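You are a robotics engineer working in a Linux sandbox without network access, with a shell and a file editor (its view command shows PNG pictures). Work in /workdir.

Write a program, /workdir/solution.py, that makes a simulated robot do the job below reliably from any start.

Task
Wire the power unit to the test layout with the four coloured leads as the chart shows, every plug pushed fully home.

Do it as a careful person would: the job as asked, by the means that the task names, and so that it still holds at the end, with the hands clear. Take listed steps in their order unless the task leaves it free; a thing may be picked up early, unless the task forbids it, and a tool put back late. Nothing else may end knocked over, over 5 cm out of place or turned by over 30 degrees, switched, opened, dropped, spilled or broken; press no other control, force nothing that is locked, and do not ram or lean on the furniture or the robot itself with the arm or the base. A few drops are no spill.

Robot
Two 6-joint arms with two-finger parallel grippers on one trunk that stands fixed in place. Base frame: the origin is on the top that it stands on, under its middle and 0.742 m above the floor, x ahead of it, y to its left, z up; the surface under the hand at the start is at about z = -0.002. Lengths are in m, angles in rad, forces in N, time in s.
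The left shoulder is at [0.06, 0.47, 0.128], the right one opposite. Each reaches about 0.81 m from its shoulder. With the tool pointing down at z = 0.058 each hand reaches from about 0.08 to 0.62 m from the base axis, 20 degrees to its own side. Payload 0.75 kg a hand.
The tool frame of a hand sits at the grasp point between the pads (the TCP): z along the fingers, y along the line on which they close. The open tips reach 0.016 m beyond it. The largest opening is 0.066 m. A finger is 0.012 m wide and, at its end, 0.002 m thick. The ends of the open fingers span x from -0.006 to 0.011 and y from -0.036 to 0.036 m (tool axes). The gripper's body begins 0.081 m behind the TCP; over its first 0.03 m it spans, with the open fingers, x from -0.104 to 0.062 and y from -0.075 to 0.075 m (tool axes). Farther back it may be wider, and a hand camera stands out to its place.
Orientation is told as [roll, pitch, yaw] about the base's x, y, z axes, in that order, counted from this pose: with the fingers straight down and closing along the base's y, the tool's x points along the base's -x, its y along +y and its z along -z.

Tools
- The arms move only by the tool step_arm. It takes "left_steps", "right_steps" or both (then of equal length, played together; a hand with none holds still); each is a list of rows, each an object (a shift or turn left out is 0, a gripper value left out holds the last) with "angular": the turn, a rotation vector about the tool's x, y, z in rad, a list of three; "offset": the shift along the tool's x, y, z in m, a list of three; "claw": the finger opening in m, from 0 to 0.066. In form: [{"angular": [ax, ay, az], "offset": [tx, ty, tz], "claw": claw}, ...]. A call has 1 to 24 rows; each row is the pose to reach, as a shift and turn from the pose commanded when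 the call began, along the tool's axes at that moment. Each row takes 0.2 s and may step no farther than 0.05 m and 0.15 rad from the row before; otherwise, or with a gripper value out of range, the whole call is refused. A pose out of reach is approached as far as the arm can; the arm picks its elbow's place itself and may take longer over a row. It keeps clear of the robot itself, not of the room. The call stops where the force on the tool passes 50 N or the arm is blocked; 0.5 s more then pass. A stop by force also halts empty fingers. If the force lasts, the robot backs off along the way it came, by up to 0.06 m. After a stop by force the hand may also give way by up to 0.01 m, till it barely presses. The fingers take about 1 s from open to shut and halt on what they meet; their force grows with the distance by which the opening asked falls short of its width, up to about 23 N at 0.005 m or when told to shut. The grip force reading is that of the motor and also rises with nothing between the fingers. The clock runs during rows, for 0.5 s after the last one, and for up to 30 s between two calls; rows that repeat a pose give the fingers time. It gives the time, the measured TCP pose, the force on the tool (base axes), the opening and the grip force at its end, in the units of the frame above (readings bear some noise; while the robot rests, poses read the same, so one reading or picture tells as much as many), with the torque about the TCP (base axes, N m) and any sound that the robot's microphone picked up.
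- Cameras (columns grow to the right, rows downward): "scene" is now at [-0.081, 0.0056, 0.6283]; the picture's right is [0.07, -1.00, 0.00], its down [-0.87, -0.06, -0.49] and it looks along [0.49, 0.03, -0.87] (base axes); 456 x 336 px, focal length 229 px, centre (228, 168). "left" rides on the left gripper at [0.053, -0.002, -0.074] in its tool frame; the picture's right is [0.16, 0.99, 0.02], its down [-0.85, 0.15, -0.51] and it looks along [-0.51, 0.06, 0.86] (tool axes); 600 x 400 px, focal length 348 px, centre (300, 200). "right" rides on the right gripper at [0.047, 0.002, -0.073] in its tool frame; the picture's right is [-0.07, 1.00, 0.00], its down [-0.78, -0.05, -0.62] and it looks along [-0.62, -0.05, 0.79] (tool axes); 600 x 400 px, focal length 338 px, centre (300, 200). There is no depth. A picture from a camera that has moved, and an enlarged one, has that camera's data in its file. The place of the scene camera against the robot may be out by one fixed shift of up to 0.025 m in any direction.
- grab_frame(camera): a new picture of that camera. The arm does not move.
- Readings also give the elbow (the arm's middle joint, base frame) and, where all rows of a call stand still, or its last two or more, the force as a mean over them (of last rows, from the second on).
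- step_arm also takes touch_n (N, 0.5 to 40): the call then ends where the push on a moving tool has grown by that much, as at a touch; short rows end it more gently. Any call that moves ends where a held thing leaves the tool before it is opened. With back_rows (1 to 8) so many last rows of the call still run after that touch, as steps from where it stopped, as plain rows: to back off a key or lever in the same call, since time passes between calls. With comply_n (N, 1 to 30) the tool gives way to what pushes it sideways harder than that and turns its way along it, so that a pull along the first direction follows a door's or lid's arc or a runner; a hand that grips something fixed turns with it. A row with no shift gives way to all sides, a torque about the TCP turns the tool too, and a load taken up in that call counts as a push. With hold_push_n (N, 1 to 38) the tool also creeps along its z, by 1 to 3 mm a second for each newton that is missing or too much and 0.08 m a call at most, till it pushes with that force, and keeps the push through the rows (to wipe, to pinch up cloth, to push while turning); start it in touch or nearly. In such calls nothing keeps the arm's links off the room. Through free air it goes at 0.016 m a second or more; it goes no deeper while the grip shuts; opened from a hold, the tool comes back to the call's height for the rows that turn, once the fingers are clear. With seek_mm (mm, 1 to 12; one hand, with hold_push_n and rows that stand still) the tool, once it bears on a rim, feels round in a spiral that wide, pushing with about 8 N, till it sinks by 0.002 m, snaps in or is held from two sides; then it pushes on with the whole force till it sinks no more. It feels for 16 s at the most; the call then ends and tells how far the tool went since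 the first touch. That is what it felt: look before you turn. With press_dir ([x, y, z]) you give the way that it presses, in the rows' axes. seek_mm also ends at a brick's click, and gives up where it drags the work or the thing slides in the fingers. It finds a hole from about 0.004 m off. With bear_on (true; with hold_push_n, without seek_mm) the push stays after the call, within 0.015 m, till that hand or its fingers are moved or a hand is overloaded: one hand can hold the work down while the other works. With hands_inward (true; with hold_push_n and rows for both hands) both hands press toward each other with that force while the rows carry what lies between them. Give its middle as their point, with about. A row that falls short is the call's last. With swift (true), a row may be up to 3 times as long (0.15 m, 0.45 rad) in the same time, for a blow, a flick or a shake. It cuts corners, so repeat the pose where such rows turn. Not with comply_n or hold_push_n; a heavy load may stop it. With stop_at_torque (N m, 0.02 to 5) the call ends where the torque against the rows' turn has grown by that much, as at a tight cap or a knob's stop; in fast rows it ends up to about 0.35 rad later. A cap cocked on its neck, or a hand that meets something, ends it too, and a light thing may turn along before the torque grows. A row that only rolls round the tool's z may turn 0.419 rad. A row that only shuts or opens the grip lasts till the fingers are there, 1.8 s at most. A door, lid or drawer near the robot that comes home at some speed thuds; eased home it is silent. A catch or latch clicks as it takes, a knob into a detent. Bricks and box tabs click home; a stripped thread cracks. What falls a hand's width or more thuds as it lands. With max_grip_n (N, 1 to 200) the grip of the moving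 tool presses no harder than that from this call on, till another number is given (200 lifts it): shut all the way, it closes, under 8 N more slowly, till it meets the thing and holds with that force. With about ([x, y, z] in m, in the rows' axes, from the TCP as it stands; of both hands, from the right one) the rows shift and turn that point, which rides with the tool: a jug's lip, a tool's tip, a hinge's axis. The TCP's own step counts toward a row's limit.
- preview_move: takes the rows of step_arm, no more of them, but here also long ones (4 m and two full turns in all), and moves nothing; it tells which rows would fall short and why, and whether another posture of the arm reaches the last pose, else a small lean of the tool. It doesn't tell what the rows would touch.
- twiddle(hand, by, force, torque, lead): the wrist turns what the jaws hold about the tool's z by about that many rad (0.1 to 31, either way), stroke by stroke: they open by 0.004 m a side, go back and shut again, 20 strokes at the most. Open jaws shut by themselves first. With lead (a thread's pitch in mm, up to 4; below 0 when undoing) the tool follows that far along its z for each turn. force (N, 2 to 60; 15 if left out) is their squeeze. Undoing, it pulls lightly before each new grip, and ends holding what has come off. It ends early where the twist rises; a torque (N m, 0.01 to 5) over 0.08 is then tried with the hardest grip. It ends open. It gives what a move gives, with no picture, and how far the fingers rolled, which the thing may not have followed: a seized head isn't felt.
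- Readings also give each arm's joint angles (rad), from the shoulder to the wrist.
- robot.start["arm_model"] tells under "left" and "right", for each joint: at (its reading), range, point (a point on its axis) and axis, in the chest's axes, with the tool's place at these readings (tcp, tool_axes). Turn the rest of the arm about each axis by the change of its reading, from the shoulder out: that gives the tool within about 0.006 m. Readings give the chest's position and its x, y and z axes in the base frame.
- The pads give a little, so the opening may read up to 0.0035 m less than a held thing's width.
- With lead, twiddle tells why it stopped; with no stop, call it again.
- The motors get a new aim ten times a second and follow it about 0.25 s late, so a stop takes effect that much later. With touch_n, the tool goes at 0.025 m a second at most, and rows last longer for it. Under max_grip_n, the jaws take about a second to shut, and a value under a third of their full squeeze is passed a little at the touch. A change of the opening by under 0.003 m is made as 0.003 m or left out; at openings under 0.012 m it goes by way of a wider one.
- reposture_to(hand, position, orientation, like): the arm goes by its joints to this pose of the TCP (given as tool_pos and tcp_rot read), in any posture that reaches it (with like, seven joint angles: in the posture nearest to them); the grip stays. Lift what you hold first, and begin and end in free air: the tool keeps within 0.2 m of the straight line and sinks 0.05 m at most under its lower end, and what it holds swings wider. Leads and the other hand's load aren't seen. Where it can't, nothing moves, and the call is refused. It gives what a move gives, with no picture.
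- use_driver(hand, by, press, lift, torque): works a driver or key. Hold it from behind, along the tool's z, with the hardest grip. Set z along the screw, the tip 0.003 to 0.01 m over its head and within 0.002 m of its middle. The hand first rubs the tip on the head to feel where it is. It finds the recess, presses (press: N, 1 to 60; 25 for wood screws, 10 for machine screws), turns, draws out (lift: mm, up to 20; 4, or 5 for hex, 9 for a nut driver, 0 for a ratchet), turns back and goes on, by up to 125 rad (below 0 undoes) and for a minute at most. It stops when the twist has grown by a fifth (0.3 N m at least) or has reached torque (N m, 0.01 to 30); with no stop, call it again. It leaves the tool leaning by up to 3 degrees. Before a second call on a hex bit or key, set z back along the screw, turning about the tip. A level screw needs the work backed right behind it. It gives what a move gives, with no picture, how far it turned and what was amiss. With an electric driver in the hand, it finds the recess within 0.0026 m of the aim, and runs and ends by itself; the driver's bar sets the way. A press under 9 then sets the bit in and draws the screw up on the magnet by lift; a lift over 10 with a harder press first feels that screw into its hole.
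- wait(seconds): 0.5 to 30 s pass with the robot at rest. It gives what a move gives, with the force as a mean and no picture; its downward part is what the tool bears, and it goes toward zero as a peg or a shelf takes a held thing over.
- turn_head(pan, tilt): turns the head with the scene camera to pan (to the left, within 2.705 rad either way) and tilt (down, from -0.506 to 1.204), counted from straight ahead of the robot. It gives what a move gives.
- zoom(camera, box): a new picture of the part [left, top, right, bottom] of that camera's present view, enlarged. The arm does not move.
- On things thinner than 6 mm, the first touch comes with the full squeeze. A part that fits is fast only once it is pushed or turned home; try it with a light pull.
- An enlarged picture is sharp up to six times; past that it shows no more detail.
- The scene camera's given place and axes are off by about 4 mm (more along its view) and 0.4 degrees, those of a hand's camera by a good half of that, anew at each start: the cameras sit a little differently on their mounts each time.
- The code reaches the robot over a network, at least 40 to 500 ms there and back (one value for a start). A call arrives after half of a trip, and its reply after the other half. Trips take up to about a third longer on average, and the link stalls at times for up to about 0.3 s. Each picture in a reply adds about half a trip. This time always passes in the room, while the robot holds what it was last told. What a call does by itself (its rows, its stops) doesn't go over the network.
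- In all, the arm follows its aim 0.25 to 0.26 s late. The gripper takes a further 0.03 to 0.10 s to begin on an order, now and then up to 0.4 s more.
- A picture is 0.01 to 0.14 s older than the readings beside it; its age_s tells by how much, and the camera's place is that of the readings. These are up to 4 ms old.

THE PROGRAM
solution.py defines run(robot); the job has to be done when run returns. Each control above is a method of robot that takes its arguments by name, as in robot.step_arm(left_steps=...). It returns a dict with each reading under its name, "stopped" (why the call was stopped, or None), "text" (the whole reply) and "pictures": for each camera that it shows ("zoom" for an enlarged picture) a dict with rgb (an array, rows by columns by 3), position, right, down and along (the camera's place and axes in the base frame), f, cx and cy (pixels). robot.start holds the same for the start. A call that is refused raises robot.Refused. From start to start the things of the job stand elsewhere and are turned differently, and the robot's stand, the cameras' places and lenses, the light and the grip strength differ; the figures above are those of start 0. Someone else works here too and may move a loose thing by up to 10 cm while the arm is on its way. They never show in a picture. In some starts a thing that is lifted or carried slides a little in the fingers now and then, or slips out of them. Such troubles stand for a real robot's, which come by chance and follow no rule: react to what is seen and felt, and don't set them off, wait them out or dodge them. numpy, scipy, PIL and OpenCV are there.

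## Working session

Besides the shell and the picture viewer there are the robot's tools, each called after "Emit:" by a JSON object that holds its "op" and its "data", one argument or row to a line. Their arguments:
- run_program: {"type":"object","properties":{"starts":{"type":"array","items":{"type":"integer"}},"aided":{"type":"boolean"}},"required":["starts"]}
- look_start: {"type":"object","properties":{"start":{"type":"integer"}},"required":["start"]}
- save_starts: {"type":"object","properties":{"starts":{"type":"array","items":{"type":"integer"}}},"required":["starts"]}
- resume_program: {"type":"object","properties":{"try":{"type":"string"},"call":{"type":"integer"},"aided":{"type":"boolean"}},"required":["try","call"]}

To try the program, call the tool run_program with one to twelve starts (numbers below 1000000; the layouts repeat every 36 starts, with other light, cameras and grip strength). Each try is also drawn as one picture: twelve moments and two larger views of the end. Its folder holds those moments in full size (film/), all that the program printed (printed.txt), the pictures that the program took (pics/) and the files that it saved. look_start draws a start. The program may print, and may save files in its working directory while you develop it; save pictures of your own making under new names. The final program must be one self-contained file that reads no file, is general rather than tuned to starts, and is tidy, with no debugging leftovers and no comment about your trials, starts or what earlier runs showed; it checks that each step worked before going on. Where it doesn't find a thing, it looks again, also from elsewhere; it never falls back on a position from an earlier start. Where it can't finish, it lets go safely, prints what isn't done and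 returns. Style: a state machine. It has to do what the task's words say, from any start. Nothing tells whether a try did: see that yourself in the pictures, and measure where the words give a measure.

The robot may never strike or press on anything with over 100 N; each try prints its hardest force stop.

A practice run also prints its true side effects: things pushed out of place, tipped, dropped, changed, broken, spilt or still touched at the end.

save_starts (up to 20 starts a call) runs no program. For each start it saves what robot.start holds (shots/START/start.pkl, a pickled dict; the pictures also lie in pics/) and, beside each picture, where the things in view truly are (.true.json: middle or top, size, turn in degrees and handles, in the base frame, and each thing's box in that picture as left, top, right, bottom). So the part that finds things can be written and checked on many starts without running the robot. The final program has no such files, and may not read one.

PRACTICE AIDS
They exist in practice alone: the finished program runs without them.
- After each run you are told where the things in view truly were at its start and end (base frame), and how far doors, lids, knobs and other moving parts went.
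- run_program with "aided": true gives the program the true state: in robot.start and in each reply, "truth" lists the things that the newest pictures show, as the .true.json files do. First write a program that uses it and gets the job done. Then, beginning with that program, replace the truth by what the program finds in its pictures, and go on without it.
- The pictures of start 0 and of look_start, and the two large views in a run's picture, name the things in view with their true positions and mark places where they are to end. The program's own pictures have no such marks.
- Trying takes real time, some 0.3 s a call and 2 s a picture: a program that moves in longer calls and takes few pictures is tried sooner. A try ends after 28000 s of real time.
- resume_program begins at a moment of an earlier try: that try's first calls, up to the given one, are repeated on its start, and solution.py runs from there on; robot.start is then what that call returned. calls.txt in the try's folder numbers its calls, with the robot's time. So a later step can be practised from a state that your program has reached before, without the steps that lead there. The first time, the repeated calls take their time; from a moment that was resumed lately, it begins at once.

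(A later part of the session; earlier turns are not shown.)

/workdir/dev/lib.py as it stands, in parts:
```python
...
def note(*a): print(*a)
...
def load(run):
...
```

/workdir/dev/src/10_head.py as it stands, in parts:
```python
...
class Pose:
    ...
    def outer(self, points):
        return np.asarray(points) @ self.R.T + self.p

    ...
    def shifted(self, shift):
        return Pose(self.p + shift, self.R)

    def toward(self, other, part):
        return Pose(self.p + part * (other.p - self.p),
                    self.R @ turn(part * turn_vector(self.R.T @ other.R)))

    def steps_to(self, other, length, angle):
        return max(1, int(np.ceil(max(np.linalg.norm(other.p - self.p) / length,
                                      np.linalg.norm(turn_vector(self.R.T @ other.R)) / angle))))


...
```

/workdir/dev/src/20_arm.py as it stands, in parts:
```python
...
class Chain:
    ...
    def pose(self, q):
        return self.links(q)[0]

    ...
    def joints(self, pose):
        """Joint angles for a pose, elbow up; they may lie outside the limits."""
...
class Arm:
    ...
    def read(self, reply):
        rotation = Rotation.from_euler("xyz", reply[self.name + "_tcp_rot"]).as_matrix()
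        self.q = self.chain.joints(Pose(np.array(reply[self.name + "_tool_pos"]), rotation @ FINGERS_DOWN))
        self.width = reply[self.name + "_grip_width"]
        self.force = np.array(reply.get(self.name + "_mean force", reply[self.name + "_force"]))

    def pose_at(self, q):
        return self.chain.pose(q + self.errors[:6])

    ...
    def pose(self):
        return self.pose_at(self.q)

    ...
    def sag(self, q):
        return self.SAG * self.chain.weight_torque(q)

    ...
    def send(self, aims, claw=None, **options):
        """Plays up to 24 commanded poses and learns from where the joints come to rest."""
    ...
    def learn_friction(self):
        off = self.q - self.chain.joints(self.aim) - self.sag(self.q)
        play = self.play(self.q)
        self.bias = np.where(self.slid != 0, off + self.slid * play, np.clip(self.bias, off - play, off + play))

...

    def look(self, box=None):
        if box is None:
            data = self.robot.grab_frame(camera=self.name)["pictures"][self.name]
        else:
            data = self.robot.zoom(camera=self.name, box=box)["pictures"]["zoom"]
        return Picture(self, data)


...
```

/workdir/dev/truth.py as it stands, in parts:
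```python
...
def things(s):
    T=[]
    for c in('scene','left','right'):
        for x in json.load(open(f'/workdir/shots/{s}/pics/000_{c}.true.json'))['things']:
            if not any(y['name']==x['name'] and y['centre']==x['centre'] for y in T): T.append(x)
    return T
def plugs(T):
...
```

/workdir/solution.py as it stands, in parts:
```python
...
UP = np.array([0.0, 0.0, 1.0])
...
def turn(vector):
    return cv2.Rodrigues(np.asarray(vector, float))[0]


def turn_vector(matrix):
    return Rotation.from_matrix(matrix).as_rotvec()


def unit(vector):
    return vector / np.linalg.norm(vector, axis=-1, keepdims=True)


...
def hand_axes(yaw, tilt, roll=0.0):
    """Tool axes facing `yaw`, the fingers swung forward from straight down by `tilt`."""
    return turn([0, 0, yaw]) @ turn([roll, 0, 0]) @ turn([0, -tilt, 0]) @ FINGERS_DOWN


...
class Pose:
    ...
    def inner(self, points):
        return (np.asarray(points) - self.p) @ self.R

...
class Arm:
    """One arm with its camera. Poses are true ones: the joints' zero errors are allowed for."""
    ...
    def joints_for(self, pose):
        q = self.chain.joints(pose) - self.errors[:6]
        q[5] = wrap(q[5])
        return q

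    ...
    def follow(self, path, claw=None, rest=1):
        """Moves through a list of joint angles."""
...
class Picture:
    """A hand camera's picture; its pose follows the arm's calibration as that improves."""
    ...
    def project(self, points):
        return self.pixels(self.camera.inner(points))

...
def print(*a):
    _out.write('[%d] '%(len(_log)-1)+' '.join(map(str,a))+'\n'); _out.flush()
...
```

```bash
cd /workdir; cat dev/src/30_rings.py; echo ------; cat dev/e1.py; echo ------; cat dev/wrap.txt; echo -----; cat dev/lib.py; echo -----; cat dev/t3.py; echo ----; cat dev/truth.py; cat dev/mm.py
```

```text
# ---------------------------------------------------------------- sockets

def sample(image, pixels):
    return ndimage.map_coordinates(image, [pixels[..., 1], pixels[..., 0]], order=1, mode="nearest")


def ellipse_through(points):
    """Centre, the matrix that maps the unit circle on the ellipse, and the points' relative misfit."""
    centre, size, angle = cv2.fitEllipse(points.astype(np.float32))
    shape = turn([0, 0, np.radians(angle)])[:2, :2] * np.maximum(np.nan_to_num(size), 0.1) / 2
    radii = np.linalg.norm(np.linalg.solve(shape, (points - centre).T), axis=0)
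    return np.array(centre), shape, radii - 1


def find_rings(picture):
    """Sockets: whole light rings with a small dark hole. Gives centre and long radius in pixels."""
    grey = cv2.GaussianBlur(cv2.cvtColor(picture.rgb, cv2.COLOR_RGB2GRAY).astype(np.float32), (0, 0), 0.6)
    angles = np.linspace(0, 2 * np.pi, 36, endpoint=False)
    circle = np.column_stack([np.cos(angles), np.sin(angles)])
    radii = np.linspace(0.7, 1.3, 25)
    rings = []
    for level in range(40, 220, 15):
        contours, tree = cv2.findContours((grey > level).astype(np.uint8), cv2.RETR_CCOMP, cv2.CHAIN_APPROX_NONE)
        for k, contour in enumerate(contours):
            if tree[0, k, 2] < 0 or not 22 <= len(contour) <= 700:
                continue
            centre, shape, misfit = ellipse_through(contour[:, 0].astype(float))
            if not misfit.std() < 0.09 or any(np.linalg.norm(centre - c) < r for c, r in rings):
                continue
            shape = shape * (1 + 0.5 / np.linalg.norm(shape, axis=0))
            spokes = circle @ shape.T
            profile = sample(grey, centre + spokes[:, None] * radii[:, None])
            light, dark = np.median(profile[:, 0]), np.median(profile[:, -1])
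            middle = (light + dark) / 2
            if light < 1.35 * dark + 5 or profile[:, 0].min() < middle or sample(grey, centre[None])[0] > middle:
                continue
            falling = np.minimum.accumulate(profile, axis=1)
            edge = np.array([np.interp(-middle, -row, radii) for row in falling])
            centre, shape, misfit = ellipse_through(centre + spokes * edge[:, None])
            inner = sample(grey, centre + 0.56 * circle @ shape.T)
            if misfit.std() < 0.02 and inner.min() > 0.9 * middle and np.median(inner) > (light + middle) / 2:
                rings.append((centre, np.linalg.norm(shape, axis=0).max()))
    return rings


------
def jpath(a,b):
    n=int(np.ceil(abs(b-a).max()/0.1))+1
    return [a+(b-a)*(k+1)/n for k in range(n)]
def run(robot):
    A=[Arm(robot,h) for h in('left','right')]
    def go(a,p,*o):
        a.follow(jpath(a.q,a.joints_for(Pose(np.array(p),hand_axes(*o)))),rest=2)
        print(a.name,p,o,a.q)
    L,R=A
    go(L,[0.28,0.22,0.28],0,0); go(R,[0.3,-0.35,0.28],0,0)
    for a in (L,R):
        s=a.side
        y0=0.05
        for p,o in [([0.24,0.13*s,0.13],(0.1-0.1*s,0.75)),([0.26,0.0,0.10],(0.7,0.6)),([0.26,0.0,0.10],(-0.5,0.6)),([0.25,0.18*s,0.10],(0.0,0.3)),([0.25,0.18*s,0.14],(-0.8*s,0.5)),
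                    ([0.22,0.1*s,0.16],(0.0,0.5,0.4)),([0.22,0.1*s,0.16],(0.0,0.5,-0.4)),([0.22,0.15*s,0.2],(1.2*s,0.0)),([0.2,0.1*s,0.22],(0,0)),([0.25,0.2*s,0.25],(0,-0.4)),([0.32,0.36*s,0.25],(0,-0.4)),([0.2,0.2*s,0.25],(0,-0.7)),([0.26,0.12,0.22],(0,0.6)),([0.26,0.0,0.22],(0,0.6))]:
            go(a,p,*o); a.look()
        go(a,[0.33,0.33*s,0.28],0,-0.2)
------


# ---- development wrapper
import pickle as _pickle, builtins as _b, traceback as _tb, time as _time
np.set_printoptions(precision=4,suppress=True,linewidth=200)
_out=open('out.txt','w'); _log=[]
def print(*a):
    _out.write('[%d] '%(len(_log)-1)+' '.join(map(str,a))+'\n'); _out.flush()
note=print
class _Rec:
    def __init__(s,robot):
        s.r=robot; s.start=robot.start; s.Refused=robot.Refused; s.f=open('log.pkl','wb'); s.put('start',{},robot.start)
    def put(s,n,k,o):
        d={a:b for a,b in o.items() if a!='pictures'}
        d['pictures']={c:{a:b for a,b in p.items() if a!='rgb'} for c,p in o.get('pictures',{}).items()}
        _log.append(n); _pickle.dump((n,k,d),s.f); s.f.flush()
        if 'truth' in o: s.truth=o['truth']
        for line in o['text'].split('\n') if n in('step_arm','wait') else []:
            if not line.startswith(('t:','left_','right_','chest','head','left joints','right joints','stops so')): print('   !!',line)
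    def __getattr__(s,n):
        def f(**k):
            o=getattr(s.r,n)(**k); s.put(n,k,o); return o
        return f
_run=run
def run(robot):
    try: _run(_Rec(robot))
    except Exception:
        print(_tb.format_exc()); _b.print(_tb.format_exc()[-600:])
    print('cpu',_time.process_time())
-----
import glob,pickle,json,os,sys
sys.path.insert(0,'/workdir/dev')
from mont import mont,Image
def note(*a): print(*a)
exec(compile(''.join(open(f).read() for f in sorted(glob.glob('/workdir/dev/src/*.py'))),'src','exec'))
np.set_printoptions(precision=4,suppress=True,linewidth=200)
class Lazy(dict):
    def __missing__(s,k):
        if k=='rgb': return np.array(Image.open(s['file']).convert('RGB'))
        raise KeyError(k)
def load(run):
    if not run.startswith('/'): run='/workdir/runs/'+run
    L=[]
    with open(run+'/log.pkl','rb') as f:
        while True:
            try:L.append(pickle.load(f))
            except EOFError:break
    fs=sorted(glob.glob(run+'/pics/*.png'),key=lambda f:int(os.path.basename(f).split('_')[0]))
    js=[json.load(open(f[:-3]+'json')) for f in fs];k=0
    for i,(n,_,o) in enumerate(L):
        for c,p in o['pictures'].items():
            p=o['pictures'][c]=Lazy(p)
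            for j in range(k if i else 0,len(fs)):
                if fs[j].endswith(c+'.png') and np.allclose(js[j]['position'],p['position']) and js[j]['f']==p['f']:
                    p['file']=fs[j];k=max(k,j+1);break
    return L
class Fake:
    def __init__(s,L): s.start=L[0][2]
def pictures(L,arms=None):
    arms=arms or {h:Arm(Fake(L),h) for h in('left','right')};P=[]
    for i,(n,k,o) in enumerate(L):
        if n=='step_arm':
            for a in arms.values(): a.read(o)
        for c,p in o['pictures'].items():
            h=k.get('camera',c)
            if h in arms and 'file' in p: P.append(Picture(arms[h],p));P[-1].i=i;P[-1].file=p['file']
    return arms,P
def show(ims,cols,sc=1):
    M=mont(ims,cols)
    if sc!=1: M=cv2.resize(M,None,fx=sc,fy=sc,interpolation=cv2.INTER_AREA)
    Image.fromarray(M).save('/workdir/tmp/m.png')
def label(im,t):
    cv2.putText(im,str(t),(4,22),0,0.7,(255,0,255),2);return im
-----
from lib import *
from itertools import combinations
from truth import plugs
def rows(p):
    out=[]
    if len(p.rings)<4: return out
    X=p.on_plane([c for c,r in p.rings],np.array([0,0,0.03]),UP);o=np.argsort(-X[:,1])
    for k in range(len(o)-3):
        i=o[k:k+4];d=np.diff(X[i],axis=0)
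        if abs(d-d.mean(0)).max()<0.012: out.append((i,X[i]))
    return out
def calib(run,verbose=True):
    L=load(run);arms,P=pictures(L);A=list(arms.values())
    obs=[];X=np.zeros((8,3))
    for p in P:
        p.rings=find_rings(p)
        for i,x in rows(p):
            b=0 if x[:,1].mean()>0.1 else 4
            X[b:b+4]=x;obs+=[(p,b+k,p.rings[j][0]) for k,j in enumerate(i)]
    sig=np.tile([0.01]*3+[0.04]*3+[0.003]*3+[0.004]*3,2)
    x=np.r_[np.zeros(24),X.ravel()]
    def res(x):
        A[0].errors,A[1].errors=x[:12],x[12:24];X=x[24:].reshape(8,3);c={}
        for p,k,u in obs:
            if id(p) not in c:c[id(p)]=p.project(X)
        return np.r_[np.concatenate([(c[id(p)][k]-u)/p.f/0.001 for p,k,u in obs]),x[:24]/sig]
    for it in range(3):
        s=least_squares(res,x,loss='soft_l1',x_scale=0.01);x=s.x;res(x);X=x[24:].reshape(8,3)
        if it<2:
            obs=[]
            for p in P:
                u=p.project(X)
                for c,r in p.rings:
                    d=np.linalg.norm(u-c,axis=1)
                    if d.min()<10*p.f/330: obs.append((p,d.argmin(),c))
    if verbose:
        print(run,len(obs),'rms mrad',s.fun[:-24].std(),'max',abs(s.fun[:-24]).max())
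        for a in A: print(np.degrees(a.errors[:6]),a.errors[6:9]*1000,np.degrees(a.errors[9:]))
        z=[t for t in L[0][2]['truth'] if 'chart' in t['name']][0]['foot_top_z'][0]
        print('height',(X[:,2]-z)*1000,'space',np.linalg.norm(np.diff(X,axis=0),axis=1)*1000);print(X[:,0],X[:,1])
        rr={0:[],1:[]}
        for p,k,u in obs:
            r=[r for c,r in p.rings if c is u][0];s=p.camera.inner(X[k]);n=unit(s)[2]
            if n>0.93 and r>8: rr[k//4].append(r/p.f*s[2]*1000)
        print('radius',[np.median(v) for v in rr.values()])
    return L,arms,P,X
if __name__=='__main__':
  ims=[]
  for run in sys.argv[1:]:
    L,arms,P,X=calib(run)
    pickle.dump(({h:a.errors for h,a in arms.items()},X),open(f'/workdir/runs/{run}/cal.pkl','wb'))
    n=0
    for p in P[::-1]:
        for c,x,a in plugs(L[0][2]['truth']):
            u=p.project(x)
            if 20<u[0]<580 and 20<u[1]<200 and n<20:
                im=cv2.resize(cv2.getRectSubPix(p.rgb,(60,60),tuple(u)),None,fx=3,fy=3,interpolation=cv2.INTER_CUBIC)
                if np.ptp(im[90,90].astype(int))<30: continue
                B=Pose(x,turn([0,0,a])).outer([[i,j,k] for i in(-0.0125,0.0145) for j in(-.0063,.0063) for k in(-.0063,.0063)])
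                cv2.polylines(im,[cv2.convexHull(((p.project(B)-u)*3+89.5).round().astype(np.int32))],True,(255,255,255),1)
                ims.append(label(im,p.i));n+=1
  show(ims,10)
----
import json,os,numpy as np
def things(s):
    T=[]
    for c in('scene','left','right'):
        for x in json.load(open(f'/workdir/shots/{s}/pics/000_{c}.true.json'))['things']:
            if not any(y['name']==x['name'] and y['centre']==x['centre'] for y in T): T.append(x)
    return T
def plugs(T):
    out=[]
    for x in T:
        if 'plug' in x['name']:
            c=x['name'].split()[0];l=[y for y in T if y['name']==c+' lead'];p=np.array(x['centre']);a=np.nan
            if l:
                e=np.array(l[0]['corners']);e=e[np.argmin(np.linalg.norm(e-p,axis=1))]
                if np.linalg.norm(e-p)<0.027: a=np.arctan2(*(p-e)[1::-1])
            out.append((c,p,a))
    return out
if __name__=='__main__':
  for s in range(36):
    if s==3: continue
    P=plugs(things(s))
    print(s,' '.join('%s(%.2f,%.2f,%d|%.1f)'%(c[0],p[0],p[1],np.nan_to_num(np.degrees(a)),abs(np.arctan2(0.47-abs(p[1]),p[0]-0.06))+(a*np.sign(p[1]))%(2*np.pi)) for c,p,a in P if not(np.arctan2(0.47-abs(p[1]),p[0]-0.06)+(a*np.sign(p[1]))%(2*np.pi)<2.9 and np.hypot(0.47-abs(p[1]),p[0]-0.06)>0.21)))
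import sys
from mont import *
# usage: mm.py cols scale files...
cols=int(sys.argv[1]); sc=float(sys.argv[2]); ims=[]
for f in sys.argv[3:]:
    im=np.array(Image.open(f).convert('RGB'))
    if os.environ.get('ROT'): im=im[::-1,::-1].copy()
    im=cv2.resize(im,None,fx=sc,fy=sc,interpolation=cv2.INTER_AREA if sc<1 else cv2.INTER_CUBIC)
    cv2.putText(im,os.path.basename(f)[:-4],(3,14),0,0.5,(255,255,0),1)
    ims.append(im)
Image.fromarray(mont(ims,cols)).save('/workdir/tmp/m.png')
```

```bash
cd /workdir; ls runs/007_start9/pics | head -70; ls runs/006_start0/pics | grep png; python3 dev/mm.py 3 0.8 start0/pics/000_scene.png start0/pics/000_left.png start0/pics/000_right.png; cat dev/top.py; cat dev/mont.py; python3 -c "
import json;print(json.dumps(json.load(open('shots/0/pics/000_scene.true.json')))[:3500])"
```

```text
000_left.json
000_left.png
000_right.json
000_right.png
000_scene.json
000_scene.png
005_left.json
005_left.png
007_left.json
007_left.png
010_left.json
010_left.png
012_left.json
012_left.png
015_left.json
015_left.png
017_left.json
017_left.png
020_left.json
020_left.png
022_left.json
022_left.png
025_left.json
025_left.png
027_left.json
027_left.png
029_left.json
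029_left.png
032_left.json
032_left.png
034_left.json
034_left.png
037_left.json
037_left.png
041_right.json
041_right.png
043_right.json
043_right.png
046_right.json
046_right.png
048_right.json
048_right.png
051_right.json
051_right.png
053_right.json
053_right.png
056_right.json
056_right.png
058_right.json
058_right.png
061_right.json
061_right.png
063_right.json
063_right.png
065_right.json
065_right.png
068_right.json
068_right.png
070_right.json
070_right.png
073_right.json
073_right.png
000_left.png
000_right.png
000_scene.png
003_right.png
004_zoom.png
007_right.png
008_zoom.png
010_right.png
011_zoom.png
014_right.png
015_zoom.png
017_right.png
018_zoom.png
021_right.png
022_zoom.png
024_left.png
025_zoom.png
028_right.png
030_right.png
032_right.png
035_right.png
036_left.png
037_zoom.png
040_left.png
041_zoom.png
from mont import *
import json,sys
ims=[]
for s in map(int,sys.argv[1:]):
    d=pickle.load(open(f'shots/{s}/start.pkl','rb'));p=d['pictures']['scene']
    z=[x for x in json.load(open(f'shots/{s}/pics/000_scene.true.json'))['things'] if 'chart' in x['name']][0]['foot_top_z'][0]
    r=0.0015
    ys=np.arange(0.8,-0.55,-r);xs=np.arange(0.7,-0.15,-r)
    P=np.stack(np.broadcast_arrays(xs[:,None],ys[None],z),-1)-p['position']
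    w=P@p['along'];u=P@p['right']/w*p['f']+p['cx']-.5;v=P@p['down']/w*p['f']+p['cy']-.5
    im=cv2.remap(p['rgb'],u.astype('f4'),v.astype('f4'),cv2.INTER_CUBIC)
    im=np.clip(im*(130/np.median(im[250:400,300:600],axis=(0,1))),0,255).astype('u1')
    for y in np.arange(-0.5,0.8,0.1):
        for x in np.arange(-0.1,0.7,0.1):
            cv2.circle(im,(int((0.8-y)/r),int((0.7-x)/r)),1,(255,0,255),-1)
        cv2.putText(im,'%.1f'%y,(int((0.8-y)/r)-10,560),0,0.4,(255,255,0))
    for x in np.arange(-0.1,0.7,0.1): cv2.putText(im,'%.1f'%x,(0,int((0.7-x)/r)+4),0,0.4,(255,255,0))
    cv2.putText(im,str(s),(35,20),0,0.7,(255,255,0),2)
    ims.append(im)
Image.fromarray(mont(ims,2)).save('tmp/m.png')
import pickle,glob,numpy as np,cv2,os
from PIL import Image
def mont(ims,cols):
    h=max(i.shape[0] for i in ims);w=max(i.shape[1] for i in ims)
    rows=(len(ims)+cols-1)//cols
    M=np.zeros((rows*h,cols*w,3),np.uint8)
    for k,i in enumerate(ims):
        M[k//cols*h:k//cols*h+i.shape[0],k%cols*w:k%cols*w+i.shape[1]]=i
    return M
if __name__=='__main__':
    ims=[]
    for s in range(36):
        f=f'shots/{s}/start.pkl'
        if not os.path.exists(f): continue
        d=pickle.load(open(f,'rb'))
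        im=d['pictures']['scene']['rgb'].copy()
        cv2.putText(im,str(s),(5,20),0,0.7,(255,255,0),2)
        ims.append(im)
    for k in range(3):
        Image.fromarray(mont(ims[k*12:k*12+12],4)).save(f'tmp/m{k}.png')
{"time_s": 0.0, "things": [{"name": "red lead", "centre": [0.217, -0.02, 0.002], "corners": [[0.222, -0.288, 0.004], [0.222, -0.288, 0.004], [0.27, 0.233, 0.004], [0.27, 0.233, 0.004]], "top_z": 0.004, "box": [173, 163, 343, 196]}, {"name": "red plug", "centre": [0.284, 0.25, 0.004], "size": [0.013, 0.013, 0.047], "yaw": 62.0, "tilt": 90, "foot_top_z": [-0.002, 0.011], "box": [163, 155, 173, 164]}, {"name": "red plug", "centre": [0.215, -0.308, 0.004], "size": [0.013, 0.013, 0.047], "yaw": 143.0, "tilt": 90, "foot_top_z": [-0.002, 0.011], "box": [343, 187, 360, 195]}, {"name": "blue lead", "centre": [0.238, 0.021, 0.0], "corners": [[0.176, 0.266, 0.004], [0.291, -0.219, 0.004], [0.291, -0.219, 0.004], [0.176, 0.266, 0.004]], "top_z": 0.004, "box": [156, 157, 317, 197]}, {"name": "blue plug", "centre": [0.168, 0.286, 0.004], "size": [0.013, 0.013, 0.047], "yaw": 49.0, "tilt": 90, "foot_top_z": [-0.002, 0.011], "box": [140, 189, 156, 196]}, {"name": "blue plug", "centre": [0.288, -0.24, 0.004], "size": [0.013, 0.013, 0.047], "yaw": 51.0, "tilt": 90, "foot_top_z": [-0.002, 0.011], "box": [316, 164, 332, 171]}, {"name": "green lead", "centre": [0.327, 0.135, 0.0], "corners": [[0.308, 0.413, 0.004], [0.349, -0.143, 0.004], [0.349, -0.143, 0.004], [0.308, 0.413, 0.004]], "top_z": 0.004, "box": [121, 148, 291, 154]}, {"name": "green plug", "centre": [0.307, 0.435, 0.004], "size": [0.013, 0.013, 0.047], "yaw": -4.0, "tilt": 90, "foot_top_z": [-0.002, 0.011], "box": [106, 148, 121, 153]}, {"name": "green plug", "centre": [0.35, -0.165, 0.004], "size": [0.013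, 0.013, 0.047], "yaw": -175.0, "tilt": 90, "foot_top_z": [-0.002, 0.011], "box": [291, 147, 305, 152]}, {"name": "yellow lead", "centre": [0.21, 0.074, 0.001], "corners": [[0.168, -0.196, 0.004], [0.168, -0.196, 0.004], [0.216, 0.348, 0.004], [0.216, 0.348, 0.004]], "top_z": 0.004, "box": [133, 175, 314, 203]}, {"name": "yellow plug", "centre": [0.213, 0.37, 0.004], "size": [0.013, 0.013, 0.047], "yaw": 47.0, "tilt": 90, "foot_top_z": [-0.002, 0.011], "box": [117, 174, 133, 180]}, {"name": "yellow plug", "centre": [0.16, -0.216, 0.004], "size": [0.013, 0.013, 0.047], "yaw": 119.0, "tilt": 90, "foot_top_z": [-0.002, 0.011], "box": [313, 202, 330, 210]}, {"name": "test layout chart", "centre": [0.59, 0.073, 0.125], "size": [0.401, 0.181, 0.253], "yaw": -86.0, "tilt": 0, "foot_top_z": [-0.002, 0.251], "box": [170, 17, 298, 113]}]}
```

View /workdir/tmp/m.png

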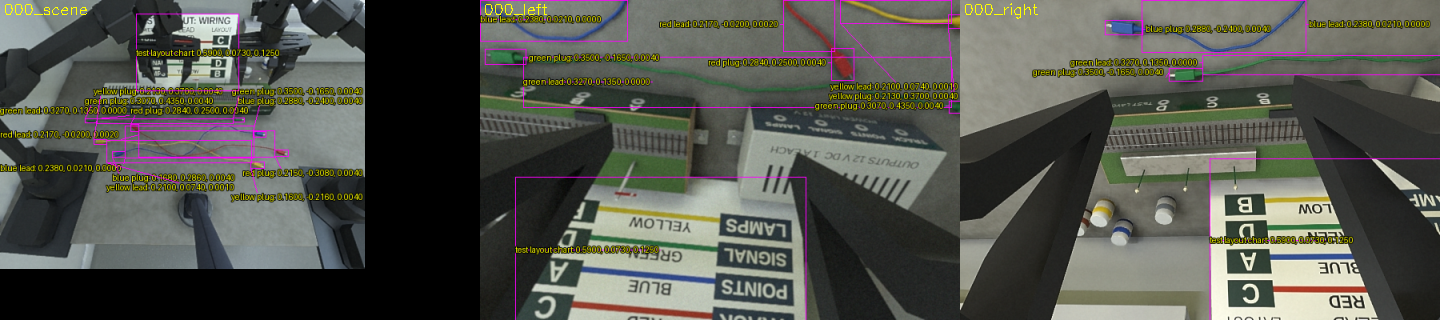

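```bash
cd /workdir; ROT=1 python3 dev/mm.py 5 0.6 $(ls runs/007_start9/pics/*_right.png) 
```

```text
(no output)
```

View /workdir/tmp/m.png

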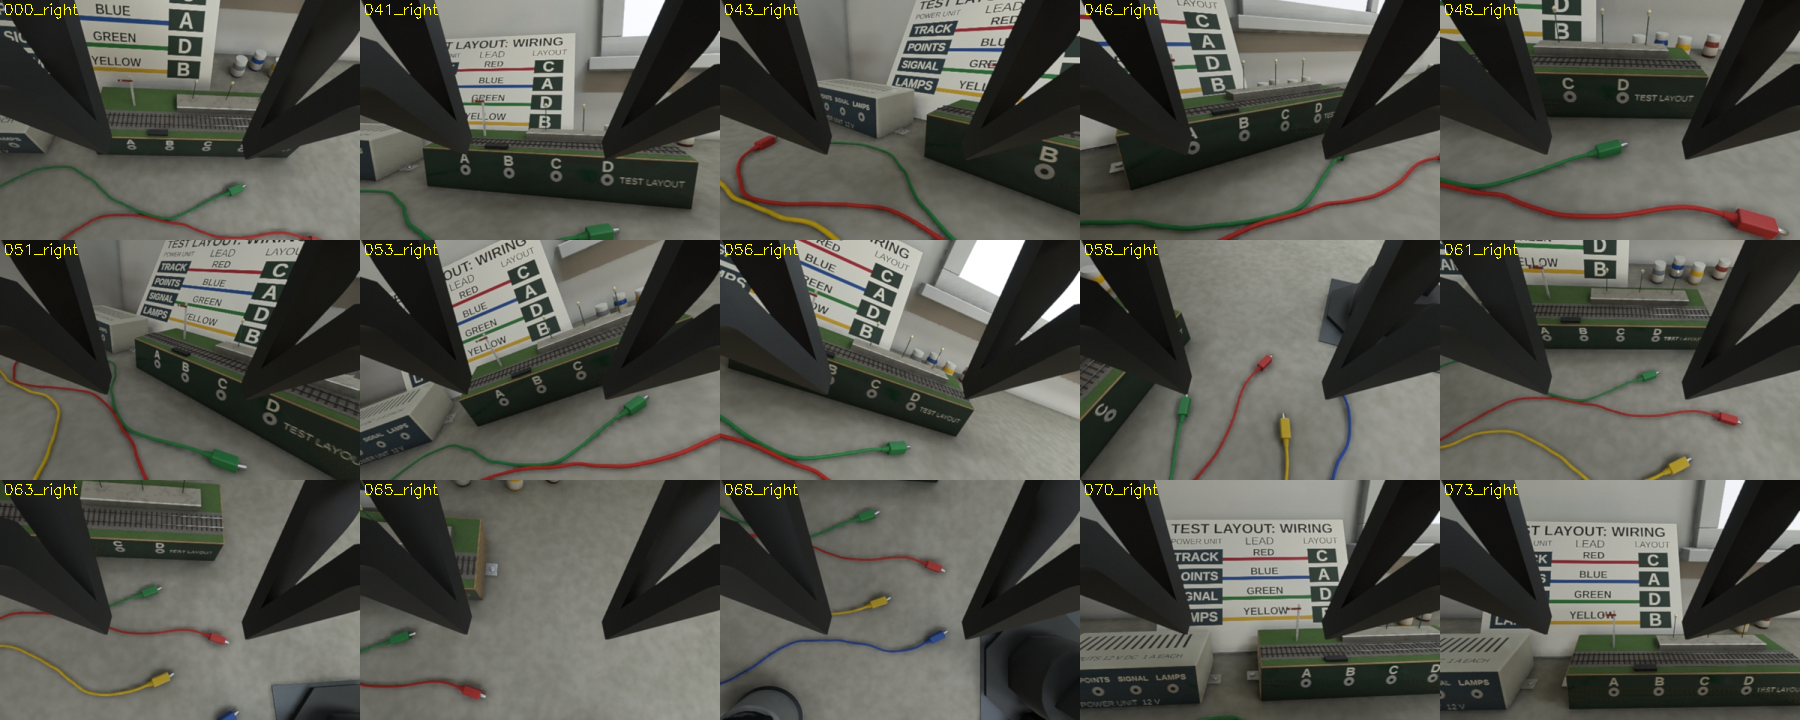

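```bash
cd /workdir; cat >> dev/src/20_arm.py <<'EOF'
EOF
python3 - <<'EOF'
import re
s=open('/workdir/dev/src/20_arm.py').read()
s=s.replace('''    def look(self, box=None):''','''    def aim_for(self, point, target):
        """The command that brings a point (tool axes) to the target in spite of the joints' friction."""
        aim, play, offset = self.aim, self.play(self.q), self.sag(self.q) + self.bias
        for _ in range(80):
            middle = self.chain.joints(aim) + offset
            miss = target - self.pose_at(np.clip(self.q, middle - play, middle + play)).outer(point)
            if np.linalg.norm(miss) < 3e-5:
                break
            aim = aim.shifted(0.8 * miss)
        return aim

    def settle(self, point, target, tolerance, tries=6):
        """Small moves until the point is read within the tolerance of the target."""
        for _ in range(tries):
            if np.linalg.norm(target - self.pose.outer(point)) < tolerance:
                break
            aim = self.aim_for(point, target)
            n = self.aim.steps_to(aim, 0.008, 0.1)
            self.send([self.aim.toward(aim, (k + 1) / n) for k in range(n)] + [aim])
            self.learn_friction()
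            note("  settle", (target - self.pose.outer(point)) * 1000)
        return np.linalg.norm(target - self.pose.outer(point))

    def look(self, box=None):''')
open('/workdir/dev/src/20_arm.py','w').write(s)
EOF
cd dev; python3 - <<'EOF'
from lib import *
from truth import *
E,X=pickle.load(open('/workdir/runs/007_start9/cal.pkl','rb'))
print({k:v.round(5).tolist() for k,v in E.items()});print(X.round(5).tolist())
for c,p,a in plugs(things(9)): print(c,p,np.degrees(a))
print([t for t in things(9) if 'chart' in t['name']])
L=load('007_start9');print(L[3][2]['text']);print(L[0][2]['arm_model']['right'])
EOF
```

```text
{'left': [-0.01758, -0.00577, 0.00042, 0.03634, 0.00216, -0.02144, -0.00153, -0.00099, 0.00077, 0.00147, -0.0031, 0.0003], 'right': [0.0098, -0.00289, 0.003, -0.01765, -0.02683, 0.06836, -0.00024, 0.00195, -0.0011, -0.00384, -0.00098, 0.0002]}
[[0.41004, 0.34881, 0.03261], [0.40872, 0.29798, 0.03222], [0.407, 0.24693, 0.03214], [0.40543, 0.19586, 0.03191], [0.39961, 0.006, 0.03117], [0.39761, -0.05826, 0.03095], [0.39544, -0.12253, 0.03081], [0.39346, -0.1868, 0.03058]]
red [0.284 0.273 0.004] 25.346175941946758
red [ 0.245 -0.278  0.004] -112.83365417791754
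blue [0.176 0.248 0.004] 27.75854060106006
blue [ 0.126 -0.282  0.004] -64.65382405805329
green [0.348 0.392 0.004] 75.96375653207367
green [ 0.327 -0.169  0.004] -70.70995378081128
yellow [0.23  0.389 0.004] 75.96375653207353
yellow [ 0.188 -0.185  0.004] -70.70995378081125
[{'name': 'test layout chart', 'centre': [0.621, 0.06, 0.132], 'size': [0.424, 0.191, 0.268], 'yaw': -92.0, 'tilt': 0, 'foot_top_z': [-0.002, 0.266], 'box': [185, 75, 277, 144]}]
t: 8.3
left_tool_pos: [0.2408, 0.1291, 0.1333]
left_tcp_rot: [-0.014, -0.744, 0.01]
left_force: [-0.3, -0.7, 0.8]
left_mean force: [0.15, -0.42, 0.9]
left_torque: [0.04, 0.02, 0.03]
left_grip_width: 0.066
left_grasp_force: 0.0
left_joint angles: [1.436, 0.066, 0.0, 2.002, -0.84, 1.119, 1.845]
left_elbow: [0.071, 0.391, 0.4231]
right_tool_pos: [0.3014, -0.3477, 0.2797]
right_tcp_rot: [-0.003, 0.01, 0.002]
right_force: [0.8, 1.1, 0.6]
right_mean force: [1.21, 0.96, 0.89]
right_torque: [-0.02, 0.02, 0.0]
right_grip_width: 0.066
right_grasp_force: 0.2
right_joint angles: [0.468, -0.274, 0.0, 1.689, 0.002, 1.737, 0.466]
right_elbow: [0.0391, -0.481, 0.433]
left joints allow a turn about the tool's z of: [4.887, -1.222]
chest position: [-0.0, 0.0001, 0.1279]
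chest axes: [[1.0, 0.0, 0.0], [0.0, 1.0, 0.0], [0.0, 0.0, 1.0]]
head pan, tilt: [0.099, 0.937]
{'at': [1.07669, 0.46234, 0.0, 0.78837, 0.00349, 1.91306, 1.065], 'range': [[-3.05433, 3.05433], [-1.81514, 1.22173], [0.0, 0.0], [0.03491, 3.10669], [-3.05433, 3.05433], [-1.8326, 2.19911], [-3.05433, 3.05433]], 'point': [[0.06, -0.47, -0.048], [0.06, -0.47, 0.0], [0.06, -0.47, 0.0], [0.1487, -0.3053, 0.242], [0.2388, -0.1381, 0.3049], [0.2838, -0.0546, 0.3364], [0.2824, -0.0565, 0.2317]], 'axis': [[0.0, 0.0, 1.0], [-0.8804, 0.4743, 0.0], [0.0, 0.0, 0.0], [-0.8804, 0.4743, 0.0], [0.4502, 0.8357, 0.3147], [-0.8809, 0.4733, 0.0033], [-0.0134, -0.0179, -0.9997]], 'slides': [False, False, False, False, False, False, False], 'tcp': [0.2812, -0.0582, 0.1367], 'tool_axes': [[-0.9998, -0.0119, 0.0128], [-0.0121, 0.9998, -0.0178], [-0.0126, -0.0179, -0.9998]]}
```

```bash
cd /workdir; cat > dev/e2.py <<'EOF'
def jpath(a,b):
    n=int(np.ceil(abs(b-a).max()/0.1))+1
    return [a+(b-a)*(k+1)/n for k in range(n)]
E={'left': [-0.01758, -0.00577, 0.00042, 0.03634, 0.00216, -0.02144, -0.00153, -0.00099, 0.00077, 0.00147, -0.0031, 0.0003], 'right': [0.0098, -0.00289, 0.003, -0.01765, -0.02683, 0.06836, -0.00024, 0.00195, -0.0011, -0.00384, -0.00098, 0.0002]}
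X=np.array([[0.41004, 0.34881, 0.03261], [0.40872, 0.29798, 0.03222], [0.407, 0.24693, 0.03214], [0.40543, 0.19586, 0.03191], [0.39961, 0.006, 0.03117], [0.39761, -0.05826, 0.03095], [0.39544, -0.12253, 0.03081], [0.39346, -0.1868, 0.03058]])
def go(a,pose,claw=None):
    a.follow(jpath(a.q,a.joints_for(pose)),claw=claw,rest=2); a.learn_friction()
def line(a,pose,claw=None):
    s=a.pose;n=s.steps_to(pose,0.015,0.1)
    a.follow([a.joints_for(s.toward(pose,(k+1)/n)) for k in range(n)],claw=claw,rest=2); a.learn_friction()
def zoom(a,x,w=100):
    p=Picture.__new__(Picture);p.arm=a;p.q=a.q;d=a.robot.start['pictures'][a.name];p.f=d['f'];p.centre=np.array([d['cx'],d['cy']])
    u=np.clip(p.project(x),[w/2,w/3],[600-w/2,400-w/3])
    return a.look([int(u[0]-w/2),int(u[1]-w/3),int(u[0]+w/2),int(u[1]+w/3)])
def at(point,x,R): return Pose(x-R@point,R)
def run(robot):
    L,R=[Arm(robot,h) for h in('left','right')]
    for a in(L,R): a.errors=np.array(E[a.name])
    go(L,Pose(np.array([0.28,0.22,0.28]),hand_axes(0,0)))
    G=np.array([0,0,0.013]);T=0.35
    x=np.array([0.188,-0.185,0.0045]);yaw=np.radians(-70.7)
    A=hand_axes(yaw,T)
    go(R,at(G,x+0.05*UP,A),claw=0.03)
    R.look();zoom(R,x,150)
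    line(R,at(G,x+0.018*UP,A));R.settle(G,x+0.018*UP,0.001);zoom(R,x,210)
    R.settle(G,x,0.001,3);print(R.force);zoom(R,x,210)
    r=R.send([R.aim]*2,claw=0.0);print(R.width,r['right_grasp_force'],R.force);zoom(R,x,210)
    line(R,at(G,x+0.07*UP,A));print(R.width,R.force);zoom(R,R.pose.outer(G),210)
    d=unit(np.cross(X[4]-X[7],UP));yw=np.arctan2(d[1],d[0]);A=hand_axes(yw,T)
    tip=G+A.T@d*0.0235
    go(R,at(tip,X[5]-0.04*d+0.04*UP,A));line(R,at(tip,X[5]-0.008*d,A));R.settle(tip,X[5]-0.008*d,0.0005)
    R.look();zoom(R,R.pose.outer(tip),120);zoom(R,R.pose.outer(G),210)
    go(L,Pose(np.array([0.27,0.12,0.12]),hand_axes(-1.2,0.6)));line(L,Pose(np.array([0.29,0.07,0.05]),hand_axes(-1.2,0.6)))
    L.look();zoom(L,R.pose.outer(tip),150)
    print('state',R.aim.p.tolist(),turn_vector(R.aim.R).tolist(),R.bias.tolist(),L.aim.p.tolist(),turn_vector(L.aim.R).tolist())
EOF
cat dev/src/*.py dev/e2.py dev/wrap.txt > solution.py
```

```text
(no output)
```

Emit:
{"op": "run_program", "data": {
  "starts": [9],
  "aided": true
}}

```text
start 9: the program ran to its end; ended at 31 s after 28 calls; force stops 0; side effects: wr yellow lead b is still touched; picture: runs/008_start9/film.png
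truly, at the start (base frame, m): red lead middle [0.263, 0.01, 0.0]; red plug middle [0.284, 0.273, 0.004], turned 96.0 degrees; red plug middle [0.245, -0.278, 0.004], turned 121.0 degrees; blue lead middle [0.102, 0.001, 0.0]; blue plug middle [0.176, 0.248, 0.004], turned 112.0 degrees; blue plug middle [0.126, -0.282, 0.004], turned 68.0 degrees; green lead middle [0.333, 0.109, 0.0]; green plug middle [0.348, 0.392, 0.004], turned 115.0 degrees; green plug middle [0.327, -0.169, 0.004], turned 111.0 degrees; yellow lead middle [0.215, 0.097, 0.0]; yellow plug middle [0.23, 0.389, 0.004], turned 100.0 degrees; yellow plug middle [0.188, -0.185, 0.004], turned 55.0 degrees; test layout chart middle [0.621, 0.06, 0.132], turned -92.0 degrees
truly, at the end (base frame, m): red lead middle [0.263, 0.01, 0.0]; red plug middle [0.245, -0.278, 0.004], turned 121.0 degrees; blue lead middle [0.102, 0.001, 0.0]; blue plug middle [0.176, 0.248, 0.004], turned 112.0 degrees; blue plug middle [0.126, -0.282, 0.004], turned 68.0 degrees; green lead middle [0.333, 0.109, 0.0]; green plug middle [0.327, -0.169, 0.004], turned 111.0 degrees; yellow lead middle [0.217, 0.11, 0.004]; yellow plug middle [0.364, -0.057, 0.03], turned 36.0 degrees; test layout chart middle [0.621, 0.06, 0.132], turned -92.0 degrees; grey model paint pot middle [0.628, -0.241, 0.023], turned 93.0 degrees; blue model paint pot middle [0.656, -0.298, 0.023], turned 40.0 degrees; yellow model paint pot middle [0.625, -0.341, 0.023], turned 3.0 degrees
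```

```bash
cd /workdir; cat runs/008_start9/out.txt; ROT=1 python3 dev/mm.py 4 0.75 $(ls runs/008_start9/pics/*.png | tail -n +4) 
```

```text
[6]   settle [-0.5112 -0.0189 -0.2606]
[8]   settle [-0.2834  0.2052 -0.0535]
[8] [-0.3  0.6  2.8]
[10] 0.0111 32.9 [-2.15 -1.46  8.34]
[12] 0.0111 [-0.04  0.28 -1.38]
[16]   settle [-0.435  -0.4363  0.2736]
[17]   settle [-0.4483  0.0647 -0.3216]
[18]   settle [-0.5489  0.0096 -0.3252]
[19]   settle [-0.2425  0.6484  0.6134]
[20]   settle [0.9635 0.1071 0.316 ]
[21]   settle [ 0.356  -0.4063 -0.3216]
[28] state [0.36747870682095324, -0.05829052385862674, 0.054324033207288874] [-0.018593638731254497, 2.7945286789108446, -0.005945470466187348] [0.0011702089602585487, 0.002034389273318553, 0.0042182554795036865, 0.0009475600733756398, -0.0008791566733004721, 0.0006818675837809741] [0.28655127592975926, 0.06226848499215992, 0.05923688841829522] [1.4924422117301375, 2.107514932995001, -0.4512015829277128]
[28] cpu 0.608699034
```

View /workdir/tmp/m.png

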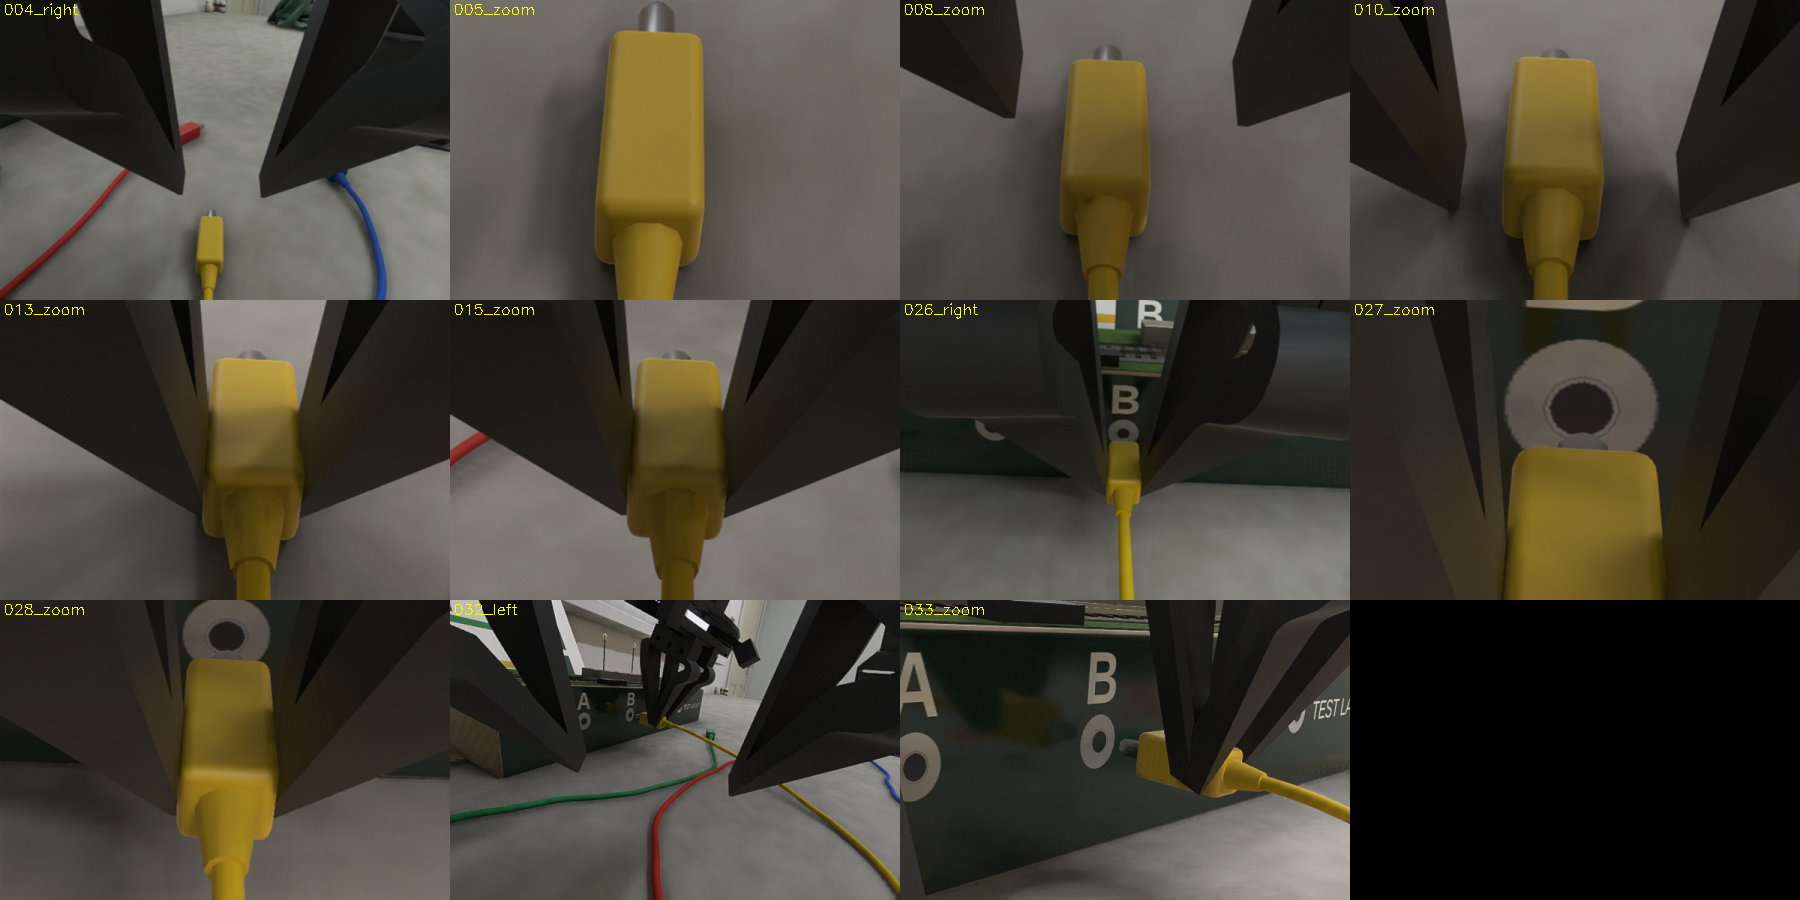

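```bash
cd /workdir; cat >> dev/e2.py <<'EOF'
    F=Pose(X[5],turn([0,0,yw]))
    def rep(): print('tip',F.inner(R.pose.outer(tip))*1000,'F',R.force,'off',(R.q-R.chain.joints(R.aim)-R.sag(R.q))*1000,R.width)
    for s in(-0.004,0.0,0.004):
        R.settle(tip,X[5]+s*d,0.0003,1);rep()
    zoom(R,R.pose.outer(tip),120);zoom(L,R.pose.outer(tip),100)
    for k in range(9):
        a=R.aim.shifted(0.004*d);R.send([a,a,a]);rep()
        if k%2==0: zoom(R,R.pose.outer(tip),120);zoom(L,R.pose.outer(tip),100);print([t for t in robot.truth if t['name']=='yellow plug'])
EOF
cat dev/src/*.py dev/e2.py dev/wrap.txt > solution.py
```

```text
(no output)
```

Emit:
{"op": "run_program", "data": {
  "starts": [9],
  "aided": true
}}

```text
start 9: the program ran to its end; ended at 46 s after 52 calls; force stops 0; side effects: wr yellow lead b is still touched; picture: runs/009_start9/film.png
truly, at the start (base frame, m): red lead middle [0.263, 0.01, 0.0]; red plug middle [0.284, 0.273, 0.004], turned 96.0 degrees; red plug middle [0.245, -0.278, 0.004], turned 121.0 degrees; blue lead middle [0.102, 0.001, 0.0]; blue plug middle [0.176, 0.248, 0.004], turned 112.0 degrees; blue plug middle [0.126, -0.282, 0.004], turned 68.0 degrees; green lead middle [0.333, 0.109, 0.0]; green plug middle [0.348, 0.392, 0.004], turned 115.0 degrees; green plug middle [0.327, -0.169, 0.004], turned 111.0 degrees; yellow lead middle [0.215, 0.097, 0.0]; yellow plug middle [0.23, 0.389, 0.004], turned 100.0 degrees; yellow plug middle [0.188, -0.185, 0.004], turned 55.0 degrees; test layout chart middle [0.621, 0.06, 0.132], turned -92.0 degrees
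truly, at the end (base frame, m): red lead middle [0.263, 0.01, 0.0]; red plug middle [0.245, -0.278, 0.004], turned 121.0 degrees; blue lead middle [0.102, 0.001, 0.0]; blue plug middle [0.176, 0.248, 0.004], turned 112.0 degrees; blue plug middle [0.126, -0.282, 0.004], turned 68.0 degrees; green lead middle [0.333, 0.109, 0.0]; green plug middle [0.327, -0.169, 0.004], turned 111.0 degrees; yellow lead middle [0.223, 0.112, 0.004]; yellow plug middle [0.381, -0.058, 0.03], turned -90.0 degrees; test layout chart middle [0.621, 0.06, 0.132], turned -92.0 degrees; grey model paint pot middle [0.628, -0.241, 0.023], turned 93.0 degrees; blue model paint pot middle [0.656, -0.298, 0.023], turned 40.0 degrees; yellow model paint pot middle [0.625, -0.341, 0.023], turned 3.0 degrees
```

```bash
cd /workdir; tail -n +12 runs/009_start9/out.txt; ROT=1 python3 dev/mm.py 4 0.7 $(ls runs/009_start9/pics/*.png | tail -n +15) 
```

```text
[28] state [0.36574979237839833, -0.06099174924118376, 0.05482382688660019] [-0.018692131045281175, 2.796234195616907, -0.006814135203493022] [0.0014166056621101077, 0.0008952192295046124, 0.003045914005474378, -0.0010667301571857962, -0.001368003844932015, 0.003075058563236862] [0.2872654176995707, 0.06288559330738624, 0.05970208869627547] [1.489835863656795, 2.1128895852268896, -0.45525359484404204]
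[29]   settle [0.104  0.2973 0.7739]
[29] tip [-4.0945 -0.3004 -0.7739] F [-1.1 -1.6 -0.4] off [ 5.869  -9.266   8.6805 -3.8809  2.2093  9.1163] 0.0111
[30]   settle [ 1.2938 -0.3257  0.4071]
[30] tip [-1.3035  0.2843 -0.4071] F [-1.3 -2.8  0. ] off [  7.292  -10.0161  10.3196  -0.7879  -0.9325   7.1458] 0.0111
[31]   settle [ 3.5891 -0.7916  0.2811]
[31] tip [ 0.3875  0.6768 -0.2811] F [-5.6 -4.   2.2] off [ 13.5725 -12.7025  14.9284   0.8744   0.3215   9.8269] 0.0111
[34] tip [ 1.1674  0.7561 -0.5549] F [-7.61 -7.06  3.36] off [ 17.9727 -14.8444  17.5224   5.2842   5.7502   9.7484] 0.0111
[36] [{'name': 'yellow plug', 'centre': [0.374, -0.058, 0.03], 'size': [0.012, 0.012, 0.045], 'yaw': -79.0, 'tilt': 90, 'foot_top_z': [0.024, 0.036]}]
[37] tip [ 2.6809  0.7354 -0.5372] F [-10.19  -9.28   4.87] off [ 22.4183 -16.0928  18.5629   5.535   12.4846  11.7745] 0.0111
[38] tip [ 3.2603  0.8068 -0.6825] F [-12.85 -11.27   6.4 ] off [ 27.2602 -19.4289  23.1944   8.8059  16.3158  13.945 ] 0.0111
[40] [{'name': 'yellow plug', 'centre': [0.377, -0.058, 0.03], 'size': [0.012, 0.012, 0.045], 'yaw': -110.0, 'tilt': 90, 'foot_top_z': [0.024, 0.036]}]
[41]    !! heard: snap
[41] tip [ 7.9023  0.9016 -0.6535] F [-12.29 -10.11   6.16] off [ 25.9607 -19.2946  22.6372   8.7356  15.7051  10.7566] 0.0111
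[42] tip [ 7.8977  0.9515 -0.7716] F [-16.34 -14.47   8.93] off [ 33.2282 -21.4714  25.687    8.0906  24.5704  13.2971] 0.0111
[44] [{'name': 'yellow plug', 'centre': [0.381, -0.058, 0.03], 'size': [0.012, 0.012, 0.045], 'yaw': -101.0, 'tilt': 90, 'foot_top_z': [0.024, 0.036]}]
[45] tip [ 7.8522  1.1518 -1.11  ] F [-20.13 -17.85  11.41] off [ 38.8628 -23.1177  27.2327  12.9597  33.7546  13.988 ] 0.0112
[46] tip [ 7.9118  1.408  -1.2865] F [-23.15 -20.91  13.29] off [ 44.4767 -26.4182  31.7845  16.3909  39.0326  15.8536] 0.0112
[48] [{'name': 'yellow plug', 'centre': [0.381, -0.058, 0.03], 'size': [0.012, 0.012, 0.045], 'yaw': -91.0, 'tilt': 90, 'foot_top_z': [0.024, 0.036]}]
[49] tip [ 7.8721  1.4615 -1.4929] F [-26.82 -23.72  15.27] off [ 49.8601 -29.8623  36.494   20.3188  45.3406  16.2764] 0.0112
[50] tip [ 7.9239  1.5173 -1.7599] F [-30.41 -27.67  18.36] off [ 55.2137 -30.5206  36.0158  24.8368  57.8239  16.6283] 0.0113
[52] [{'name': 'yellow plug', 'centre': [0.381, -0.058, 0.03], 'size': [0.012, 0.012, 0.045], 'yaw': -90.0, 'tilt': 90, 'foot_top_z': [0.023, 0.036]}]
[52] cpu 0.956287617
```

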